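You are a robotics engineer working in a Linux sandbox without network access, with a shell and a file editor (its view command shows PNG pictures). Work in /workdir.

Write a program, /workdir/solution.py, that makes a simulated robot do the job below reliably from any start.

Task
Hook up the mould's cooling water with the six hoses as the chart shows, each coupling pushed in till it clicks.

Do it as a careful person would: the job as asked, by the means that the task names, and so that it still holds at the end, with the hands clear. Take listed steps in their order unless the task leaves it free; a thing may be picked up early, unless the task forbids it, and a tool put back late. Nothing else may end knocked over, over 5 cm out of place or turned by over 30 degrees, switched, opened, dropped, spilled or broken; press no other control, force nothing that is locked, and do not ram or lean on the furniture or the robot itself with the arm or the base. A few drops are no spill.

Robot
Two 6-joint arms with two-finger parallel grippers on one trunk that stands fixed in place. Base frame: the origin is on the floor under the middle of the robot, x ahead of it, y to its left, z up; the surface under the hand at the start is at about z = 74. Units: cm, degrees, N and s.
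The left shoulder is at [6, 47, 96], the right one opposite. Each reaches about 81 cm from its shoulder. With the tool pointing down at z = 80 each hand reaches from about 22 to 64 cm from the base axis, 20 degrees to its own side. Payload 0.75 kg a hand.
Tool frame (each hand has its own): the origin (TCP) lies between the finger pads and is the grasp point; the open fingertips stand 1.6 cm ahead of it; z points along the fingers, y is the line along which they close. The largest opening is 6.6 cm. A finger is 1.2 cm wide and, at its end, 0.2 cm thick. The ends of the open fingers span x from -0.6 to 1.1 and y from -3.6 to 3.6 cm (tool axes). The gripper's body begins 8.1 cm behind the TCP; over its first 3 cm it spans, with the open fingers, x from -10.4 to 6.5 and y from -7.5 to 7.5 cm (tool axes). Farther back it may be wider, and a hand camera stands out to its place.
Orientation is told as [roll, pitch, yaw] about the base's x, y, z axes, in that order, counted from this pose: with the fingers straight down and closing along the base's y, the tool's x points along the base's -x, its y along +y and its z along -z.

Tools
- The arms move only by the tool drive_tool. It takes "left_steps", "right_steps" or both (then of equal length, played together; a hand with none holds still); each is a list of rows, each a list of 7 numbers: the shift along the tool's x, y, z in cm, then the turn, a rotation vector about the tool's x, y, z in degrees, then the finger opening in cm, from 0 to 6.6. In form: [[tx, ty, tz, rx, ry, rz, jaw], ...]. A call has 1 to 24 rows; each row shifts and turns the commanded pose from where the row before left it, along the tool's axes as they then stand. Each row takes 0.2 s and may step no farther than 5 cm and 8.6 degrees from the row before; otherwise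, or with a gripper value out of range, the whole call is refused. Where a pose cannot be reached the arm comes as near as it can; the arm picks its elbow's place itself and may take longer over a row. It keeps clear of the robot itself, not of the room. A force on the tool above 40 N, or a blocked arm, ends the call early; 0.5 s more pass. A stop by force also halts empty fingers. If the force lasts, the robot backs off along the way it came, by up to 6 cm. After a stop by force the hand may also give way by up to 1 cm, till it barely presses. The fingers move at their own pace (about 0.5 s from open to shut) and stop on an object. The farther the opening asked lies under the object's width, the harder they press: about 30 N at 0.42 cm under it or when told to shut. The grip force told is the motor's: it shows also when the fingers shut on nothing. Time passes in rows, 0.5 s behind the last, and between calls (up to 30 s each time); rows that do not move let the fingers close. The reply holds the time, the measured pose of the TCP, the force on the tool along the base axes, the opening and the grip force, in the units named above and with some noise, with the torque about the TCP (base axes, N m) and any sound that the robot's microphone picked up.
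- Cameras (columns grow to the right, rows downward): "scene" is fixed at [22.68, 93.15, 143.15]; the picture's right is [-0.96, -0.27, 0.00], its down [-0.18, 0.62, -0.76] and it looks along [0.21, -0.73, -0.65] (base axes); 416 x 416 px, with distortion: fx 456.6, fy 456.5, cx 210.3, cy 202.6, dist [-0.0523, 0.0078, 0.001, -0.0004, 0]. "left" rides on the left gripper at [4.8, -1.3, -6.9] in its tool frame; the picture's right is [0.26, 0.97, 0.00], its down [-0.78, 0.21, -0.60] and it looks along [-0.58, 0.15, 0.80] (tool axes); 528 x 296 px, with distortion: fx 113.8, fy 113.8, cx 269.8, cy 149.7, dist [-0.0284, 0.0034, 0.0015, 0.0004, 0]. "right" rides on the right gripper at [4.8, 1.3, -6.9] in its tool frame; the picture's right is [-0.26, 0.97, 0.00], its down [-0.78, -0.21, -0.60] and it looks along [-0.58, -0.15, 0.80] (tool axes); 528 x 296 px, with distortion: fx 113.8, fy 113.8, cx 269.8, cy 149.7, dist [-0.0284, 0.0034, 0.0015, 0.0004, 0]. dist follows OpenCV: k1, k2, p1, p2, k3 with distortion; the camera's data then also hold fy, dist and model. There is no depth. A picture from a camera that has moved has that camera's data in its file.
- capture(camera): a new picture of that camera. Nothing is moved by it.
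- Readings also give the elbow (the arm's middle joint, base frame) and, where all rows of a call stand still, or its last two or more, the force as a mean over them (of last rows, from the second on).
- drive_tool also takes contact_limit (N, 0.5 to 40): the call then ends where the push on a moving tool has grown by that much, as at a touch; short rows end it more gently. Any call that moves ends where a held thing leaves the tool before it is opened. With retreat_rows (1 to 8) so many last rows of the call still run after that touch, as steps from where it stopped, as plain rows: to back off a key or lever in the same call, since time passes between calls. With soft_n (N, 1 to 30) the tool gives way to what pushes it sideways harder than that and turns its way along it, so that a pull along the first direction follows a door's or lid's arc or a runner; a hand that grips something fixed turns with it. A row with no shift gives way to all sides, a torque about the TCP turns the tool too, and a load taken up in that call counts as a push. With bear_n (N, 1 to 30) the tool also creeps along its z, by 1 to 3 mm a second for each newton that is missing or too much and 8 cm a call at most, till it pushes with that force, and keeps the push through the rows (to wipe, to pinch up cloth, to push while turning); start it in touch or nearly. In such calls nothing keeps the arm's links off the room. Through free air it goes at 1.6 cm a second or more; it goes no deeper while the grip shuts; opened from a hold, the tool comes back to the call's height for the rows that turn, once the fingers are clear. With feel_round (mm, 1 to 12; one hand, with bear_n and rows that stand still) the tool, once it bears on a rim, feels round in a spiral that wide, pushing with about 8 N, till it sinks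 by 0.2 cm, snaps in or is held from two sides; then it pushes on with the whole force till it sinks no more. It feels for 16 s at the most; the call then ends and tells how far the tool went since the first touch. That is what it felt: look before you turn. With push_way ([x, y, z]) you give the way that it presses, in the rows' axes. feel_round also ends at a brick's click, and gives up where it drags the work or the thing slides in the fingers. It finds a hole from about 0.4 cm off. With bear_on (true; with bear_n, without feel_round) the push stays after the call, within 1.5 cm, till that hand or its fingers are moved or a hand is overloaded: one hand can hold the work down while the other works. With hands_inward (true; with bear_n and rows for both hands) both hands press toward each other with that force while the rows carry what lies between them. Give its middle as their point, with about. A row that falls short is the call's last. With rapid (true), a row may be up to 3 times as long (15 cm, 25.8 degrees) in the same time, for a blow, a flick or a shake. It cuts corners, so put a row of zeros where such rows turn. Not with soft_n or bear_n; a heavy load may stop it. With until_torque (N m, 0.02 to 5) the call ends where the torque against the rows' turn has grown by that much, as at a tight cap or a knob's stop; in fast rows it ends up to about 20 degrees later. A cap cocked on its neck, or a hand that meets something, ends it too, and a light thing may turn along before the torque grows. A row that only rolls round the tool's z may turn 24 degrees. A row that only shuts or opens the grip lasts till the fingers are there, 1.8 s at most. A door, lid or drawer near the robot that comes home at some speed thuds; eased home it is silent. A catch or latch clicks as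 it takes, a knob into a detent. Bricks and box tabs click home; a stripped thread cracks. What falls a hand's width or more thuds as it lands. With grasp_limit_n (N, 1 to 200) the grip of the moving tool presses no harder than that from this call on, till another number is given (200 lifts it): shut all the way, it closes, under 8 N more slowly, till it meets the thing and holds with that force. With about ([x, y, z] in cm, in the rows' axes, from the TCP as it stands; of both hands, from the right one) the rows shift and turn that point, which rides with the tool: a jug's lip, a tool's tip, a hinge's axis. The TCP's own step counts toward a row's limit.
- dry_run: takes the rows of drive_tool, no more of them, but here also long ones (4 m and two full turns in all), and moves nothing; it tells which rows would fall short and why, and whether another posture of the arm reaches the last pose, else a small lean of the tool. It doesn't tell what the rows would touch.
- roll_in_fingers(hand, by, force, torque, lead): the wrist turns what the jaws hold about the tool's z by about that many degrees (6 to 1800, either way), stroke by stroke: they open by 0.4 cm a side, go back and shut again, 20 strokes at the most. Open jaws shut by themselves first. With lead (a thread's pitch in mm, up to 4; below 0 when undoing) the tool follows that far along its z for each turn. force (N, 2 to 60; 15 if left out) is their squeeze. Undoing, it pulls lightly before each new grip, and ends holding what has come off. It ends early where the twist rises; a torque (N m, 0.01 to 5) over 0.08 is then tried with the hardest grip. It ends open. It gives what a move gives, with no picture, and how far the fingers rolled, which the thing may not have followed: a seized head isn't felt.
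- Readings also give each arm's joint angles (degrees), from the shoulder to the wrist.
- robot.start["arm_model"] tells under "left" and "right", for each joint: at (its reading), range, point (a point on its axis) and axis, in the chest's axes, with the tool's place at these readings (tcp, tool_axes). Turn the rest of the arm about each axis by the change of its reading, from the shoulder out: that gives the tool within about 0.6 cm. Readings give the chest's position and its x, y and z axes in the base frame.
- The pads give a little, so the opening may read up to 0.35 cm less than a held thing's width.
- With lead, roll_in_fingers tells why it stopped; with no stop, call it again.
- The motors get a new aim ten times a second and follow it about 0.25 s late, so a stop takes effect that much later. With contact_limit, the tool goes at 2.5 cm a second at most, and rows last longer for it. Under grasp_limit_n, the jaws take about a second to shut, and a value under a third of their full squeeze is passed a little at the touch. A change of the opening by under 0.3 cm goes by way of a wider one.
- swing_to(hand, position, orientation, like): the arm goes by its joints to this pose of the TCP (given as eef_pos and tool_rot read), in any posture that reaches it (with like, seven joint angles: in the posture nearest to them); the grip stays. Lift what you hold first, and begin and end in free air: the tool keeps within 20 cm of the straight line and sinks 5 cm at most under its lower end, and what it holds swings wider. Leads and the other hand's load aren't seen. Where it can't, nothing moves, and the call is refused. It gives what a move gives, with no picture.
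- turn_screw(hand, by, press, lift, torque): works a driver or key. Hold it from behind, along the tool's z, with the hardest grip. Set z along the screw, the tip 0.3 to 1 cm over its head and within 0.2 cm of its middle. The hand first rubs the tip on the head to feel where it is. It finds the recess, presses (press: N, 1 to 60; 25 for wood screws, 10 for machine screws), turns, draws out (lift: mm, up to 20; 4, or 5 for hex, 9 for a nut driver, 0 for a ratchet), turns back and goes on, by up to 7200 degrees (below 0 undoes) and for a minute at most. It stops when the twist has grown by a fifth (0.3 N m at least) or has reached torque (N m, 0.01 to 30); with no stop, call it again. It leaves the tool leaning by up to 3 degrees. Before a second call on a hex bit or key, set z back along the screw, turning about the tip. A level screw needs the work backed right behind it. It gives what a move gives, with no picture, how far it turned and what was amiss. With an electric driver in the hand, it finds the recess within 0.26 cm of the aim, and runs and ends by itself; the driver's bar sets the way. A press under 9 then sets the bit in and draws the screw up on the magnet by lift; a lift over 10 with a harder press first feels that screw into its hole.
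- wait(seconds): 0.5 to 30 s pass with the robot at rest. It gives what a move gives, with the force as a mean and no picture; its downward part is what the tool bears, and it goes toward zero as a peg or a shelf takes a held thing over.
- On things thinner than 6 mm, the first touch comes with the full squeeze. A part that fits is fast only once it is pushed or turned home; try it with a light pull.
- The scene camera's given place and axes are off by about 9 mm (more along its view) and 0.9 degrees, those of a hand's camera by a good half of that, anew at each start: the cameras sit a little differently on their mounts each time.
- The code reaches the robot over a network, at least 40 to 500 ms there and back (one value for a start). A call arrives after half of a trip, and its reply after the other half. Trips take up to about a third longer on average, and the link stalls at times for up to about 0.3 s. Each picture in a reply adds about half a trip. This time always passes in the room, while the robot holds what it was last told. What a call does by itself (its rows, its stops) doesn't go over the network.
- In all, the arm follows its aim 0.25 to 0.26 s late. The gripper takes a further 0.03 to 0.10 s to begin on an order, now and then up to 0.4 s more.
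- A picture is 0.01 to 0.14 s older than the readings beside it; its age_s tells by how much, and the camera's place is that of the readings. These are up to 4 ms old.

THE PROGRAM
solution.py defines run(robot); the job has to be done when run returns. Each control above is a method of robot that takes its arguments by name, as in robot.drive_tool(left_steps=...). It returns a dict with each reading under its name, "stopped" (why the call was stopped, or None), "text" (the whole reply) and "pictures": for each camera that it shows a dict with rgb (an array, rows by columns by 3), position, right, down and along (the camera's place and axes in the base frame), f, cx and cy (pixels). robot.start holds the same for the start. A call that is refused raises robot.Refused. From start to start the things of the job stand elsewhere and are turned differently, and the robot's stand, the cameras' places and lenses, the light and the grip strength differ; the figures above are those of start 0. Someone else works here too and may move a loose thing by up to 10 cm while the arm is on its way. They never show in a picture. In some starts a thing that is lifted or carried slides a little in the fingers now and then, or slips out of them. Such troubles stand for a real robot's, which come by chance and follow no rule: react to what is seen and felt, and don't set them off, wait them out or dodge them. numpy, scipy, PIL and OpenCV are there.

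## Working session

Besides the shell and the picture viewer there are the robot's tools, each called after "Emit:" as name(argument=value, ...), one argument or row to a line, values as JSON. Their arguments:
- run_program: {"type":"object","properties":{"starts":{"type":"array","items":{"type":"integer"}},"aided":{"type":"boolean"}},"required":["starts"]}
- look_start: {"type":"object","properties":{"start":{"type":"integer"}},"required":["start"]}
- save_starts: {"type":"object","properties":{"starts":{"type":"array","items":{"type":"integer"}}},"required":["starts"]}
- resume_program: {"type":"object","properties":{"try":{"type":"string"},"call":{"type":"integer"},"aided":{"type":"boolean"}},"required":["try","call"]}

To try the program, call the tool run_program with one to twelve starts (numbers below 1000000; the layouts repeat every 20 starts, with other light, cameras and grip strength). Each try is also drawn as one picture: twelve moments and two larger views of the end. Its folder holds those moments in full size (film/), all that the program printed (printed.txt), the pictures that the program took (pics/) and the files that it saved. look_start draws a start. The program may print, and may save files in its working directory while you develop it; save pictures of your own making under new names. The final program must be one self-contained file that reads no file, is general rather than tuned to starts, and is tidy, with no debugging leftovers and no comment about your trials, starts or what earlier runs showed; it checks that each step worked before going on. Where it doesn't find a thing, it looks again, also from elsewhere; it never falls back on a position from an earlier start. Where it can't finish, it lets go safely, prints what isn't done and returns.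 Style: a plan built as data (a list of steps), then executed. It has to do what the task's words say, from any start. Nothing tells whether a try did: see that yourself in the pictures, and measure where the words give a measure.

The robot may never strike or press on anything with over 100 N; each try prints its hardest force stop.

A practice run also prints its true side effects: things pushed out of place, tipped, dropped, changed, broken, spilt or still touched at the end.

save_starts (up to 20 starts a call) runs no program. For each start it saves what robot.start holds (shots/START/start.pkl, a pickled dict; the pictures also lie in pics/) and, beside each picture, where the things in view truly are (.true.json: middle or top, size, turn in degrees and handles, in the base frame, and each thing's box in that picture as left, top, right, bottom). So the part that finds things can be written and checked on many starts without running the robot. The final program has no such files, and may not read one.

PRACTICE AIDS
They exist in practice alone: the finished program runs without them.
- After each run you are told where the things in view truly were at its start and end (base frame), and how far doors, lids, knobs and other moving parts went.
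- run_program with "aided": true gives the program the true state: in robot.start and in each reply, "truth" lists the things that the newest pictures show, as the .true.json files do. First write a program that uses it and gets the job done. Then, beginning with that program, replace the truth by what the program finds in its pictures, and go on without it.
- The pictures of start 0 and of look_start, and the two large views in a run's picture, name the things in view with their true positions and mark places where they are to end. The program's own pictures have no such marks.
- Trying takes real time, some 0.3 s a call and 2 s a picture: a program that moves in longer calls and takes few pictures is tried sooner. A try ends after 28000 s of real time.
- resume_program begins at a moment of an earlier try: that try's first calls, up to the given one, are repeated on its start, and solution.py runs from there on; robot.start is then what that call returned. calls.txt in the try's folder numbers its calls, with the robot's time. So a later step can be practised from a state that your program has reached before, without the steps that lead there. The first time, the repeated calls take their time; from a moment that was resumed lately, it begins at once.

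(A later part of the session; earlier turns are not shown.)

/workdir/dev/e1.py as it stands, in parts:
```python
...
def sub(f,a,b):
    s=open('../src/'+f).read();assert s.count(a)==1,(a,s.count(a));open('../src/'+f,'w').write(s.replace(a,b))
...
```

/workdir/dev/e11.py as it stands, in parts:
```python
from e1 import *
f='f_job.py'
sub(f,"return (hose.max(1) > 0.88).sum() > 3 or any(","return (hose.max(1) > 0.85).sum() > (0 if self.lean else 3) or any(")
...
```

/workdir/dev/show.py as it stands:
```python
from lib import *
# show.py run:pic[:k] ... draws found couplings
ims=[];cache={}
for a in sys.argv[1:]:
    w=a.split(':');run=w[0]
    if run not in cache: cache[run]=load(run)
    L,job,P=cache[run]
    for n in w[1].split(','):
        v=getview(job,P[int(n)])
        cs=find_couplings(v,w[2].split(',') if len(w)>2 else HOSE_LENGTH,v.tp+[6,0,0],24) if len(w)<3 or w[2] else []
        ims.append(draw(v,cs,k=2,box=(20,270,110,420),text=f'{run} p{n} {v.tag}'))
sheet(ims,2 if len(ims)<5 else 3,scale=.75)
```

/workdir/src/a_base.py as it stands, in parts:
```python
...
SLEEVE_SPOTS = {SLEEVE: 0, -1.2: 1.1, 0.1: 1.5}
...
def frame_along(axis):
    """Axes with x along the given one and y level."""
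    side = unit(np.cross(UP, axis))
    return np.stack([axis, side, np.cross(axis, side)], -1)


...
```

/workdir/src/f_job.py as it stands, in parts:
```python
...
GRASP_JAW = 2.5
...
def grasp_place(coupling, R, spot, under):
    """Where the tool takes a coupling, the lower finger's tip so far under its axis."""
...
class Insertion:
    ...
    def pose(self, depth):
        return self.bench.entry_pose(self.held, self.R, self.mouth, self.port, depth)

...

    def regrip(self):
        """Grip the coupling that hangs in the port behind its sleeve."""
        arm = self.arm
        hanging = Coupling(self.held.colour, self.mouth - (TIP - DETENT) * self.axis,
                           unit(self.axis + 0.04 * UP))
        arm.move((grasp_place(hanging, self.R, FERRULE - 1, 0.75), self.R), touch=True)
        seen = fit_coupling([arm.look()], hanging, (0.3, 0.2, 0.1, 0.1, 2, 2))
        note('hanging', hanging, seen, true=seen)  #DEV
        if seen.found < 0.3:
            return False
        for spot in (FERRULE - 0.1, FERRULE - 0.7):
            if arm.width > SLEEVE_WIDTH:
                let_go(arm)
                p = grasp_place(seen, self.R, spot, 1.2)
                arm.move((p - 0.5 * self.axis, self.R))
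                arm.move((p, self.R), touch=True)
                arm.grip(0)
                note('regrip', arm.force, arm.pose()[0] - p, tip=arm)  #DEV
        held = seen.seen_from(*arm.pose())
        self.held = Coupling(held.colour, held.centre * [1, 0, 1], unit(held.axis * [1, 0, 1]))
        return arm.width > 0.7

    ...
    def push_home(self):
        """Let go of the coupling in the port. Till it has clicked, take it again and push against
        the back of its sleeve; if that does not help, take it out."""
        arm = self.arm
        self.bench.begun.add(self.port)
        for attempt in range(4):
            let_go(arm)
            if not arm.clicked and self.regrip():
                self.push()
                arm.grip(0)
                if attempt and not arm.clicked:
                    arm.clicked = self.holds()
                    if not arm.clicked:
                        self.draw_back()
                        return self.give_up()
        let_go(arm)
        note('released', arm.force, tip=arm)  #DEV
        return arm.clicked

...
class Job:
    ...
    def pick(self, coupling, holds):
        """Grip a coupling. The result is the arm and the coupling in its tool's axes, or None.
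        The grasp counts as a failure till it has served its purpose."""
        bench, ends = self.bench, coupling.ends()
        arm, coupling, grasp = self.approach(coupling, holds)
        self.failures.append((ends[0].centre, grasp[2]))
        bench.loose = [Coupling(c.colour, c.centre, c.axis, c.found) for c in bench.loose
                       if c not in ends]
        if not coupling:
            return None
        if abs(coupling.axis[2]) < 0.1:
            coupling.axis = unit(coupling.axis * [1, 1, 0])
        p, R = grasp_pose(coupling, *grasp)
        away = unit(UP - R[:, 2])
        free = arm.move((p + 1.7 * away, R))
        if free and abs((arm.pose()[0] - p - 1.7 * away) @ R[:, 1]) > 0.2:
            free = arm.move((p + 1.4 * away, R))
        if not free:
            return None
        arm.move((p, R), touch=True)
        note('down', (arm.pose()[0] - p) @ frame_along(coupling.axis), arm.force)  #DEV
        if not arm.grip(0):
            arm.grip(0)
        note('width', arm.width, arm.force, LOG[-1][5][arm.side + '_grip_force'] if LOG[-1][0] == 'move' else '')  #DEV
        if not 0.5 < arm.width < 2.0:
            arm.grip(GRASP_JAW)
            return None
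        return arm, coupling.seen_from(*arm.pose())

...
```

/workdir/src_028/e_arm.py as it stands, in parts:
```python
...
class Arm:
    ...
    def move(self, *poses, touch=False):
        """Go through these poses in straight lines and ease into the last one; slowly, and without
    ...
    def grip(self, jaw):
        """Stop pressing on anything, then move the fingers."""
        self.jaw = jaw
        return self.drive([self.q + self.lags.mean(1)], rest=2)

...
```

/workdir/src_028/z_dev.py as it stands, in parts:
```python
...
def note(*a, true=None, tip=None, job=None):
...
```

```bash
cd /workdir/dev && awk '$1>=330 && $1<=400' ../runs/032_start182/notes.txt | grep -v -E 'doubt|choices' | cut -c1-210; python3 show.py 032_182:48,49,50,51,52,53:blue
```

```text
330 c184 p47 === plug 2 u(52.25 0.34 74.31 y33 r-1 f0.56)
330 c184 p47 grasp 4.45 left 20 -28 -0.70
340 c187 p48 hover u(50.75 -0.03 76.02 y34 r10 f0.29) TRUE u(51.60 0.60 74.90 y31 r0 f1.00)
340 c187 p48 grasp 6.37 15 -28 spot 0.10
343 c189 p49 near u(51.90 0.55 74.86 y30 r-6 f0.66) TRUE u(51.60 0.60 74.90 y31 r0 f1.00)
347 c192 p49 down [0.01 0.06 0.13] [-10.1  10.1   6.3]
348 c193 p49 width 1.66 [ 4.7 -5.3  1.2] 32.90
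351 c195 p50 held [ 0.45 -0.03  1.48] [ 0.31 12.11] 0.83 u(53.96 0.43 78.32 y21 r2 f1.00) TRUE u(53.70 0.40 78.40 y21 r4 f1.00)
351 c195 p50 port [-0.03  0.   -0.05] 1.00 [60.92  3.54 78.17]
351 c195 p50 entry 3.98 6.85
353 c197 p51 held [ 0.41 -0.    1.52] [ 0.36 12.14] 0.83 u(55.40 0.76 78.47 y19 r-0 f1.00) TRUE u(55.10 0.70 78.50 y19 r2 f1.00)
353 c197 p51 port [-0.04  0.   -0.05] 1.00 [60.93  3.57 78.17]
355 c198 p51 lead [-1.63 -0.12  0.13] [ 3.  -3.8  0.3] w1.55 TIP [59.19  2.87 78.51] y21 r4
356 c199 p51 lead [-1.33 -0.06  0.01] [-12.    8.6   1. ] w1.55 TIP [59.41  3.02 78.41] y20 r4
358 c200 p51 lead [-0.81  0.01  0.07] [-6.   3.8  0.9] w1.54 TIP [59.91  3.22 78.41] y20 r4
359 c201 p51 lead [-0.49 -0.07  0.05] [-12.1   8.4   0.4] w1.54 TIP [60.31  3.32 78.41] y20 r4
360 c202 p51 lead [-0.31  0.01 -0.02] [-4.1  2.   1.9] w1.54 TIP [60.41  3.42 78.36] y20 r5
362 c203 p51 enter [-0.3   0.01 -0.04] [-5.2  3.   0.9] w1.54 TIP [60.41  3.42 78.36] y20 r5
363 c204 p51 enter [ 0.16 -0.02 -0.13] [-14.6   9.7   1.4] w1.54 TIP [60.91  3.52 78.21] y20 r4
364 c205 p51 push 7 [ 0.35  0.04 -0.15] [  5.5 -12.7  -5. ] False w1.54 TIP [61.03  3.57 78.26] y19 r5
365 c206 p51 push 14 [0.85 0.21 0.17] [-21.4   6.1   0.8] False w1.56 TIP [61.47  3.68 78.2 ] y17 r2
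366 c207 p51 EXTRA stopped in row 1 (left hand): the held thing left the tool; the commanded pose is now the measured one ['stopped in row 1 (left hand): the held thing left the tool; the commanded pose is now 
366 c207 p51 push 19 [1.89 0.44 0.59] [ 5.9 -6.1  4.4] False w0.0 TIP [61.4   3.72 78.21] y20 r6
372 c211 p52 hanging u(59.04 2.91 78.20 y19 r2 f1.00) u(58.60 2.80 78.07 y20 r5 f0.71) TRUE u(58.50 2.70 78.00 y19 r5 f1.00)
376 c214 p52 regrip [ 4.3 -3.  -1.1] [ 0.12 -0.07  0.46] w0.02 TIP [61.36  3.62 78.27] y22 r7
380 c218 p53 hanging u(59.04 2.91 78.20 y19 r2 f1.00) u(58.45 2.71 78.04 y22 r7 f0.65) TRUE u(58.50 2.60 77.90 y19 r7 f1.00)
384 c221 p53 regrip [0.8 0.  0. ] [-0.08 -0.14  0.21] w0.02 TIP [61.3   3.6  78.22] y24 r10
388 c225 p54 hanging u(59.04 2.91 78.20 y19 r2 f1.00) u(58.37 2.67 78.02 y22 r7 f0.60) TRUE u(58.40 2.60 77.90 y20 r7 f1.00)
393 c228 p54 regrip [ 6.1 -5.5  0.7] [-0.21 -0.1   0.08] w0.0 TIP [61.21  3.55 78.27] y23 r11
397 c232 p55 hanging u(59.04 2.91 78.20 y19 r2 f1.00) u(58.26 2.58 77.98 y22 r7 f0.59) TRUE u(58.30 2.60 77.80 y20 r7 f1.00)
```

View /workdir/v/all.png

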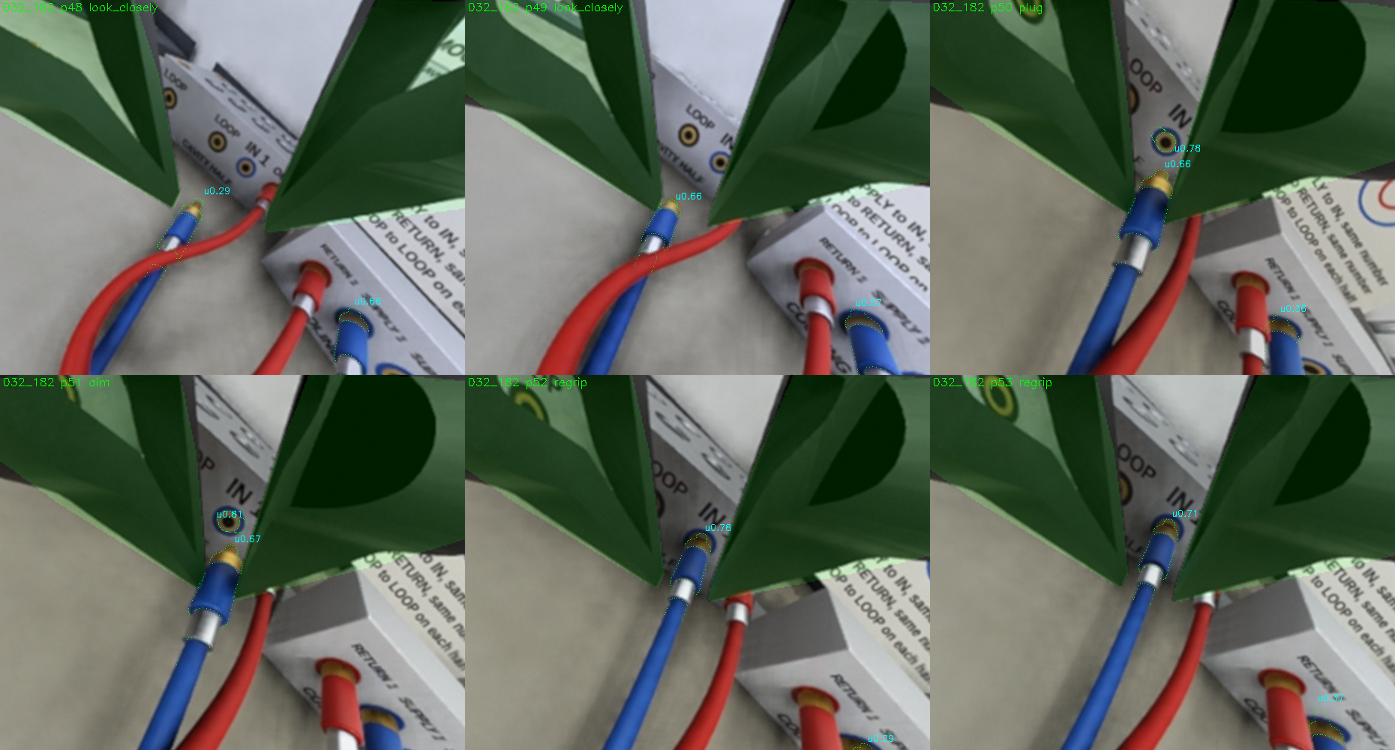

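```bash
cd /workdir/dev && cat > depth.py <<'E'
import glob,re,sys,numpy as np,collections
nums=lambda s:[float(x) for x in re.findall(r'-?\d+\.?\d*',s)]
R=collections.defaultdict(list)
for f in sorted(sum([glob.glob(f'../runs/{a}_start*/notes.txt') for a in sys.argv[1:]],[])):
    cur=None
    for l in open(f):
        rest=l.rstrip().split(' ',3)[3];w=rest.split()
        if w[0]=='===': cur=dict(run=f.split('/')[2].replace('start',''),port=w[2])
        elif cur is None: continue
        elif w[0]=='grasp' and 'spot' in w: cur.update(p=int(w[2]),r=abs(int(w[3])),s=float(w[5]))
        elif w[0]=='down': cur['down']=nums(rest)[2]
        elif w[0]=='held' and 'z' not in cur:
            n=nums(rest);a=np.radians(n[4]);cur['z']=n[2]+(n[0]-.3)*np.tan(a)
            if n[5]>.45 and cur['s']>-2: R[cur['r']].append(cur)
        elif 'held thing left' in rest and 'z' in cur: cur['slip']=1
        elif w[0]=='regrip': cur['rg']=1
for r in sorted(R):
    z=np.array([c['z'] for c in R[r]]);print(r,len(z),'z',np.percentile(z,[10,50,90,100]).round(2),'down',np.median([c['down'] for c in R[r]]),'slips',[(round(c['z'],2),c['run'],c['port']) for c in R[r] if 'slip' in c].__repr__().replace('np.float64',''),'rg',sum('rg' in c for c in R[r]))
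E
python3 depth.py '02[4678]' '03?'
```

```text
0 427 z [0.79 1.   1.24 1.66] down 0.01 slips [((1.66), '026_136', '4'), ((1.2), '028_159', '3')] rg 15
6 72 z [0.94 1.19 1.47 1.62] down 0.07 slips [((1.24), '026_107', '4')] rg 4
12 26 z [1.1  1.31 1.75 1.87] down 0.125 slips [((1.82), '027_136', '3')] rg 2
20 16 z [1.29 1.56 1.92 2.18] down 0.065 slips [((2.02), '026_108', '4'), ((1.82), '031_202', '5')] rg 2
28 35 z [1.39 1.54 1.78 1.91] down 0.1 slips [((1.57), '026_107', '5'), ((1.5), '026_108', '9'), ((1.36), '026_136', '2'), ((1.32), '027_136', '2'), ((1.5), '027_136', '4'), ((1.91), '032_162', '2'), ((1.51), '032_182', '2'), ((1.8), '032_222', '2')] rg 9
```

```bash
cd /workdir/dev && cat > e12.py <<'E'
from e1 import *
f='f_job.py'
sub(f,'''    def regrip(self):
        """Grip the coupling that hangs in the port behind its sleeve."""
        arm = self.arm
''','''    def regrip(self, deeper):
        """Grip the coupling that hangs in the port behind its sleeve."""
        arm, under = self.arm, 1.2 + 1.2 * abs(self.R[2, 1]) + deeper
''')
sub(f,"grasp_place(seen, self.R, spot, 1.2)","grasp_place(seen, self.R, spot, under)")
sub(f,"if not arm.clicked and self.regrip():","if not arm.clicked and self.regrip(0.2 * attempt):")
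sub(f,'''        note('down', (arm.pose()[0] - p) @ frame_along(coupling.axis), arm.force)  #DEV
''','''        note('down', (arm.pose()[0] - p) @ frame_along(coupling.axis), arm.force)  #DEV
        if abs(grasp[1]) > 10:
            # A rolled hand's lower finger comes off the bench as it closes, so it can go deeper.
            arm.grip(2.0 if grasp[2] in SLEEVE_SPOTS else 1.5)
            arm.move((p + (GRASP_JAW + 0.3 - arm.jaw) * abs(R[2, 1]) * R[:, 2], R), touch=True)
            note('DEEPER', (arm.pose()[0] - p) @ R, arm.force)  #DEV
''')
E
python3 e12.py && cd .. && python3 build.py STEPS=6 TRIES=4
```

```text
1910 lines
```

Emit:
run_program(
  starts=[162,182,222,242],
  aided=true,
)

```text
start 162: the program ran to its end; ended at 382 s after 201 calls; force stops 0; side effects: none; picture: runs/033_start162/film.png
truly, at the start (base frame, cm): black hose middle [35.3, 23.3, 74.6]; hose coupling middle [44.8, 24.1, 74.9], turned -108.0 degrees; hose coupling middle [42.6, 17.2, 74.9], turned -108.0 degrees; red hose middle [34.9, 3.0, 74.6]; hose coupling middle [41.7, 10.6, 74.9], turned -62.0 degrees; hose coupling middle [45.1, 4.3, 74.9], turned -62.0 degrees; blue hose middle [31.9, -10.8, 74.6]; hose coupling middle [43.3, -5.7, 74.9], turned -83.0 degrees; hose coupling middle [44.2, -12.9, 74.9], turned -83.0 degrees; blue hose middle [42.2, -16.1, 76.4]; hose coupling middle [53.7, -19.9, 74.9], turned -125.0 degrees; hose coupling middle [49.6, -25.7, 74.9], turned -125.0 degrees; red hose middle [30.3, -27.7, 74.6]; hose coupling middle [38.6, -21.7, 74.9], turned -75.0 degrees; hose coupling middle [40.5, -28.7, 74.9], turned -75.0 degrees; black hose middle [41.4, -39.0, 74.6]
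truly, at the end (base frame, cm): black hose middle [35.1, 23.4, 74.6]; hose coupling middle [44.7, 24.6, 74.9], turned -106.0 degrees; hose coupling middle [42.5, 17.0, 74.9], turned -109.0 degrees; red hose middle [49.0, -4.7, 77.4]; hose coupling middle [60.3, -0.9, 78.2], turned -75.0 degrees; hose coupling middle [56.4, -8.8, 78.2], turned -88.0 degrees; blue hose middle [46.4, -5.2, 77.0]; hose coupling middle [59.1, 2.9, 78.2], turned -71.0 degrees; hose coupling middle [56.4, -12.9, 78.2], turned -91.0 degrees; blue hose middle [34.5, -51.2, 75.0]; hose coupling middle [45.2, -44.3, 75.0], turned -76.0 degrees; hose coupling middle [47.0, -53.7, 75.1], turned -83.0 degrees; red hose middle [30.2, -27.7, 74.6]; hose coupling middle [38.6, -21.8, 74.9], turned -75.0 degrees; hose coupling middle [40.5, -28.7, 74.9], turned -75.0 degrees; black hose middle [41.4, -39.0, 74.6]
Not connected: cavity outer LOOP, cavity inner LOOP, SUPPLY 2, RETURN 2, OUT 2, IN 2, core inner LOOP, core outer LOOP

start 182: the program ran to its end; ended at 380 s after 216 calls; force stops 0; side effects: none; picture: runs/033_start182/film.png
truly, at the start (base frame, cm): black hose middle [35.3, 23.4, 74.6]; hose coupling middle [44.8, 24.1, 74.9], turned -108.0 degrees; hose coupling middle [42.6, 17.2, 74.9], turned -108.0 degrees; red hose middle [34.9, 3.0, 74.6]; hose coupling middle [41.7, 10.6, 74.9], turned -62.0 degrees; hose coupling middle [45.1, 4.3, 74.9], turned -62.0 degrees; blue hose middle [31.9, -10.7, 74.6]; hose coupling middle [43.3, -5.7, 74.9], turned -83.0 degrees; hose coupling middle [44.2, -12.9, 74.9], turned -83.0 degrees; blue hose middle [42.2, -16.1, 76.4]; hose coupling middle [53.7, -19.8, 74.9], turned -125.0 degrees; hose coupling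 middle [49.6, -25.7, 74.9], turned -125.0 degrees; red hose middle [30.3, -27.7, 74.6]; hose coupling middle [38.7, -21.7, 74.9], turned -75.0 degrees; hose coupling middle [40.5, -28.7, 74.9], turned -75.0 degrees; black hose middle [41.4, -39.0, 74.6]
truly, at the end (base frame, cm): black hose middle [35.3, 23.4, 74.6]; hose coupling middle [44.8, 24.1, 74.9], turned -108.0 degrees; hose coupling middle [42.6, 17.2, 74.9], turned -107.0 degrees; red hose middle [49.0, -4.7, 77.4]; hose coupling middle [60.3, -0.9, 78.2], turned -75.0 degrees; hose coupling middle [56.3, -8.8, 78.3], turned -88.0 degrees; blue hose middle [46.4, -5.0, 76.6]; hose coupling middle [59.1, 3.0, 78.1], turned -73.0 degrees; hose coupling middle [56.4, -12.8, 78.1], turned -91.0 degrees; blue hose middle [33.7, -51.0, 75.0]; hose coupling middle [44.3, -44.2, 75.1], turned -76.0 degrees; hose coupling middle [46.1, -53.8, 75.1], turned -85.0 degrees; red hose middle [30.3, -27.7, 74.6]; hose coupling middle [38.6, -21.7, 74.9], turned -75.0 degrees; hose coupling middle [40.5, -28.7, 74.9], turned -75.0 degrees; black hose middle [41.4, -39.0, 74.6]
Not connected: cavity outer LOOP, cavity inner LOOP, SUPPLY 2, RETURN 2, OUT 2, IN 2, core inner LOOP, core outer LOOP

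start 222: the program ran to its end; ended at 532 s after 262 calls; force stops 0; side effects: none; picture: runs/033_start222/film.png
truly, at the start (base frame, cm): black hose middle [35.3, 23.3, 74.6]; hose coupling middle [44.8, 24.1, 74.9], turned -108.0 degrees; hose coupling middle [42.6, 17.2, 74.9], turned -108.0 degrees; red hose middle [34.9, 3.0, 74.6]; hose coupling middle [41.7, 10.6, 74.9], turned -62.0 degrees; hose coupling middle [45.1, 4.3, 74.9], turned -62.0 degrees; blue hose middle [31.9, -10.8, 74.6]; hose coupling middle [43.3, -5.7, 74.9], turned -83.0 degrees; hose coupling middle [44.2, -12.9, 74.9], turned -83.0 degrees; blue hose middle [42.2, -16.1, 76.4]; hose coupling middle [53.7, -19.9, 74.9], turned -125.0 degrees; hose coupling middle [49.6, -25.7, 74.9], turned -125.0 degrees; red hose middle [30.3, -27.7, 74.6]; hose coupling middle [38.6, -21.7, 74.9], turned -75.0 degrees; hose coupling middle [40.5, -28.7, 74.9], turned -75.0 degrees; black hose middle [41.4, -39.0, 74.6]
truly, at the end (base frame, cm): black hose middle [35.3, 23.4, 74.6]; hose coupling middle [44.8, 24.3, 74.9], turned -106.0 degrees; hose coupling middle [42.6, 17.2, 74.9], turned -108.0 degrees; red hose middle [49.0, -4.6, 77.2]; hose coupling middle [60.3, -0.9, 78.1], turned -75.0 degrees; hose coupling middle [56.4, -8.7, 78.2], turned -89.0 degrees; blue hose middle [46.4, -5.1, 76.8]; hose coupling middle [59.1, 3.0, 78.2], turned -72.0 degrees; hose coupling middle [56.4, -12.8, 78.1], turned -92.0 degrees; blue hose middle [34.5, -51.6, 75.0]; hose coupling middle [45.1, -44.6, 75.0], turned -75.0 degrees; hose coupling middle [47.1, -54.3, 75.1], turned -85.0 degrees; red hose middle [30.3, -27.7, 74.6]; hose coupling middle [38.6, -21.7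, 74.9], turned -75.0 degrees; hose coupling middle [40.5, -28.7, 74.9], turned -75.0 degrees; black hose middle [41.4, -39.0, 74.6]
Not connected: cavity outer LOOP, cavity inner LOOP, SUPPLY 2, RETURN 2, OUT 2, IN 2, core inner LOOP, core outer LOOP

start 242: the program ran to its end; ended at 422 s after 211 calls; force stops 0; side effects: none; picture: runs/033_start242/film.png
truly, at the start (base frame, cm): black hose middle [35.3, 23.4, 74.6]; hose coupling middle [44.8, 24.1, 74.9], turned -108.0 degrees; hose coupling middle [42.6, 17.2, 74.9], turned -108.0 degrees; red hose middle [34.9, 3.0, 74.6]; hose coupling middle [41.7, 10.6, 74.9], turned -62.0 degrees; hose coupling middle [45.1, 4.3, 74.9], turned -62.0 degrees; blue hose middle [31.9, -10.7, 74.6]; hose coupling middle [43.3, -5.7, 74.9], turned -83.0 degrees; hose coupling middle [44.2, -12.9, 74.9], turned -83.0 degrees; blue hose middle [42.2, -16.1, 76.4]; hose coupling middle [53.7, -19.8, 74.9], turned -125.0 degrees; hose coupling middle [49.6, -25.7, 74.9], turned -125.0 degrees; red hose middle [30.3, -27.7, 74.6]; hose coupling middle [38.7, -21.7, 74.9], turned -75.0 degrees; hose coupling middle [40.5, -28.7, 74.9], turned -75.0 degrees; black hose middle [41.4, -39.0, 74.6]
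truly, at the end (base frame, cm): black hose middle [35.2, 23.4, 74.6]; hose coupling middle [44.8, 24.6, 74.9], turned -106.0 degrees; hose coupling middle [42.6, 17.2, 74.9], turned -108.0 degrees; red hose middle [49.0, -4.7, 77.3]; hose coupling middle [60.4, -0.9, 78.2], turned -75.0 degrees; hose coupling middle [56.3, -8.8, 78.2], turned -88.0 degrees; blue hose middle [46.4, -5.0, 76.6]; hose coupling middle [59.0, 3.0, 78.1], turned -74.0 degrees; hose coupling middle [56.3, -12.8, 78.1], turned -92.0 degrees; blue hose middle [34.1, -51.7, 75.0]; hose coupling middle [44.5, -44.3, 75.0], turned -74.0 degrees; hose coupling middle [46.7, -54.2, 75.1], turned -83.0 degrees; red hose middle [30.2, -27.7, 74.6]; hose coupling middle [38.6, -21.8, 74.9], turned -76.0 degrees; hose coupling middle [40.5, -28.7, 74.9], turned -75.0 degrees; black hose middle [41.4, -39.0, 74.6]
Not connected: cavity outer LOOP, cavity inner LOOP, SUPPLY 2, RETURN 2, OUT 2, IN 2, core inner LOOP, core outer LOOP
```

```bash
cd /workdir/dev && python3 sum.py 033_162 033_182 033_222 033_242 | cut -c1-210; python3 depth.py 033
```

```text
## 033_162
69 c30 p13 L1 >P l k2.0 p25 r-20 DEEPER [-0.06 -0.03  0.17] [-7.1 11.6  5.4]
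112 c50 p17 L2 >4 r k0.9 p30 r6 t9 h30 h29 P23@1.3!
153 c77 p22 L1 >3 l k4.2 p25 r-28 DEEPER [-0.16 -0.17  0.18] [-8.3 10.5  6.2] h27 E5.58 h28 P23@1.4!
214 c110 p28 L1 >P r k0.3 p15 down[0.14, 0.39, 0.21]
257 c129 p33 L2 >T l k0.5 p15 down[0.15, -0.34, 0.51]
283 c142 p36 L1 >5 r k0.1 p15 t h16 h16 P23@1.2!
339 c174 p42 L2 >2 l k4.9 p20 r-28 DEEPER [-0.16 -0.15  0.21] [-9.3 11.6  5.2] h22 E2.07 h21 P19@1.5! L 0
## 033_182
67 c30 p13 L1 >P r k0.8 p15 down[0.05, 0.38, 0.36]
100 c47 p18 L1 >P r k0.0 p15 down[0.0, 0.12, 0.39]
127 c63 p22 L2 >4 r k1.5 p35 r6 down[0.04, 0.26, 0.34] t8 h36 h35,?0.60 P25@1.1!
170 c93 p27 L1 >3 l k3.9 p25 r-28 DEEPER [ 0.   -0.29  0.2 ] [-4.9  5.   4.9] h26 E5.82 h27 P23@1.2!
256 c139 p38 L3 >T l k0.0 p15
279 c152 p41 L1 >5 r k1.3 p25 r12 down[0.09, 0.26, 0.42] DEEPER [-0.31  0.35 -0.16] [ 0.4  2.  10.8] t h26 h26 P25@1.5!
328 c184 p46 L1 >2 l k4.8 p20 r-28 DEEPER [-0.06  0.02  0.25] [-9.1 10.3  5.2] h21 E2.11 h21 P26@1.4! L 0
## 033_222
73 c30 p13 L1 >P l k2.0 p25 r-20 DEEPER [-0.26 -0.13  0.25] [-6.3  9.2  3.5]
117 c49 p17 L2 >4 r k0.9 p30 r6 t8 h30 h30 P23@1.5!
164 c77 p22 L1 >3 l k4.5 p25 r-28 DEEPER [-0.12 -0.04  0.2 ] [-6.8  7.2  3.6] h25 E5.61 h25 P23@1.6!
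233 c112 p28 L1 >P r k0.8 p15
297 c140 p37 L3 >T l k0.1 p15
329 c154 p40 L1 >T l k3.5 p25 s-5.50 w0.82
359 c168 p43 L1 >T l k2.1 p20 down[0.16, -0.38, 0.48]
384 c181 p46 L1 >T l k0.4 p15
412 c194 p49 L1 >5 r k0.9 p20 r12 DEEPER [-0.06 -0.02  0.19] [-3.5 -6.   3.5] t14 h21 h21 P23@1.5!
465 c224 p54 L1 >2 l k3.5 p20 r-28 DEEPER [-0.03 -0.29  0.15] [-1.5 -0.2  3.9] h17 E2.19 h16 P14@0.9 Xc246<stopped in row 1 (left hand): held> P19@3.3 RG1.11 P19@1.4! L 0
## 033_242
70 c28 p12 L1 >P l k2.2 p20 r-20 DEEPER [-0.12 -0.05  0.15] [-7.  11.4  2.8]
114 c47 p16 L2 >4 r k0.9 p30 r6 t8 h29 h29 P25@1.5!
158 c74 p21 L1 >3 l k4.3 p25 r-28 DEEPER [-0.08 -0.14  0.1 ] [-10.3  10.9   7. ] h26 E5.66 h26 P25@1.2!
226 c109 p27 L1 >P r k0.0 p15
280 c135 p35 L3 >T l k0.5 p15
312 c151 p39 L1 >5 r k4.2 p25 r28 DEEPER [-0.07  0.12  0.22] [ -7.3 -10.1   4.5] t h25 h25 P23@1.2!
366 c181 p44 L1 >2 l k3.2 p25 r-28 DEEPER [ 0.01 -0.12  0.18] [-7.2  7.7  4.1] h22 E2.07 h22 P23@1.4! L 0
0 1 z [1.16 1.16 1.16 1.16] down 0.11 slips [] rg 0
6 4 z [1.32 1.35 1.37 1.37] down 0.05 slips [] rg 0
12 2 z [1.1  1.3  1.49 1.54] down 0.22 slips [] rg 0
28 9 z [1.35 1.44 1.49 1.55] down 0.11 slips [((1.55), '033_222', '2')] rg 1
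```

```bash
cd /workdir; ls; ls runs | tail -20; cp -r src src_033; wc -l src/*.py; cat build.py
```

```text
build.py
dev
final_029.py.txt
pics
resume.txt
runs
shots
solution.py
src
src_018
src_021
src_022
src_023
src_024
src_026
src_027
src_028
start0
v
029_start208
029_start209
030_start162
030_start202
031_start137
031_start142
031_start157
031_start162
031_start182
031_start202
032_start157
032_start162
032_start177
032_start182
032_start202
032_start222
033_start162
033_start182
033_start222
033_start242
  102 src/a_base.py
  154 src/b_view.py
  149 src/c_ports.py
  237 src/d_coupling.py
  205 src/e_arm.py
 1012 src/f_job.py
   48 src/z_dev.py
 1907 total
import glob,sys,re
final='final' in sys.argv
out=''
for f in sorted(glob.glob('/workdir/src/[a-y]_*.py')): out+=open(f).read()
if final:
    lines=[]
    for l in out.split('\n'):
        if '#DEV' in l:
            rest=l.split('#DEV')[1].strip()
            if rest: lines.append(re.match(' *',l).group()+rest)
        else: lines.append(l)
    out='\n'.join(lines)
else:
    out+=open('/workdir/src/z_dev.py').read()+'\n'.join(a for a in sys.argv[1:])+'\n'
compile(out,'solution.py','exec');open('/workdir/solution.py','w').write(out);print(len(out.split('\n')),'lines')
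```

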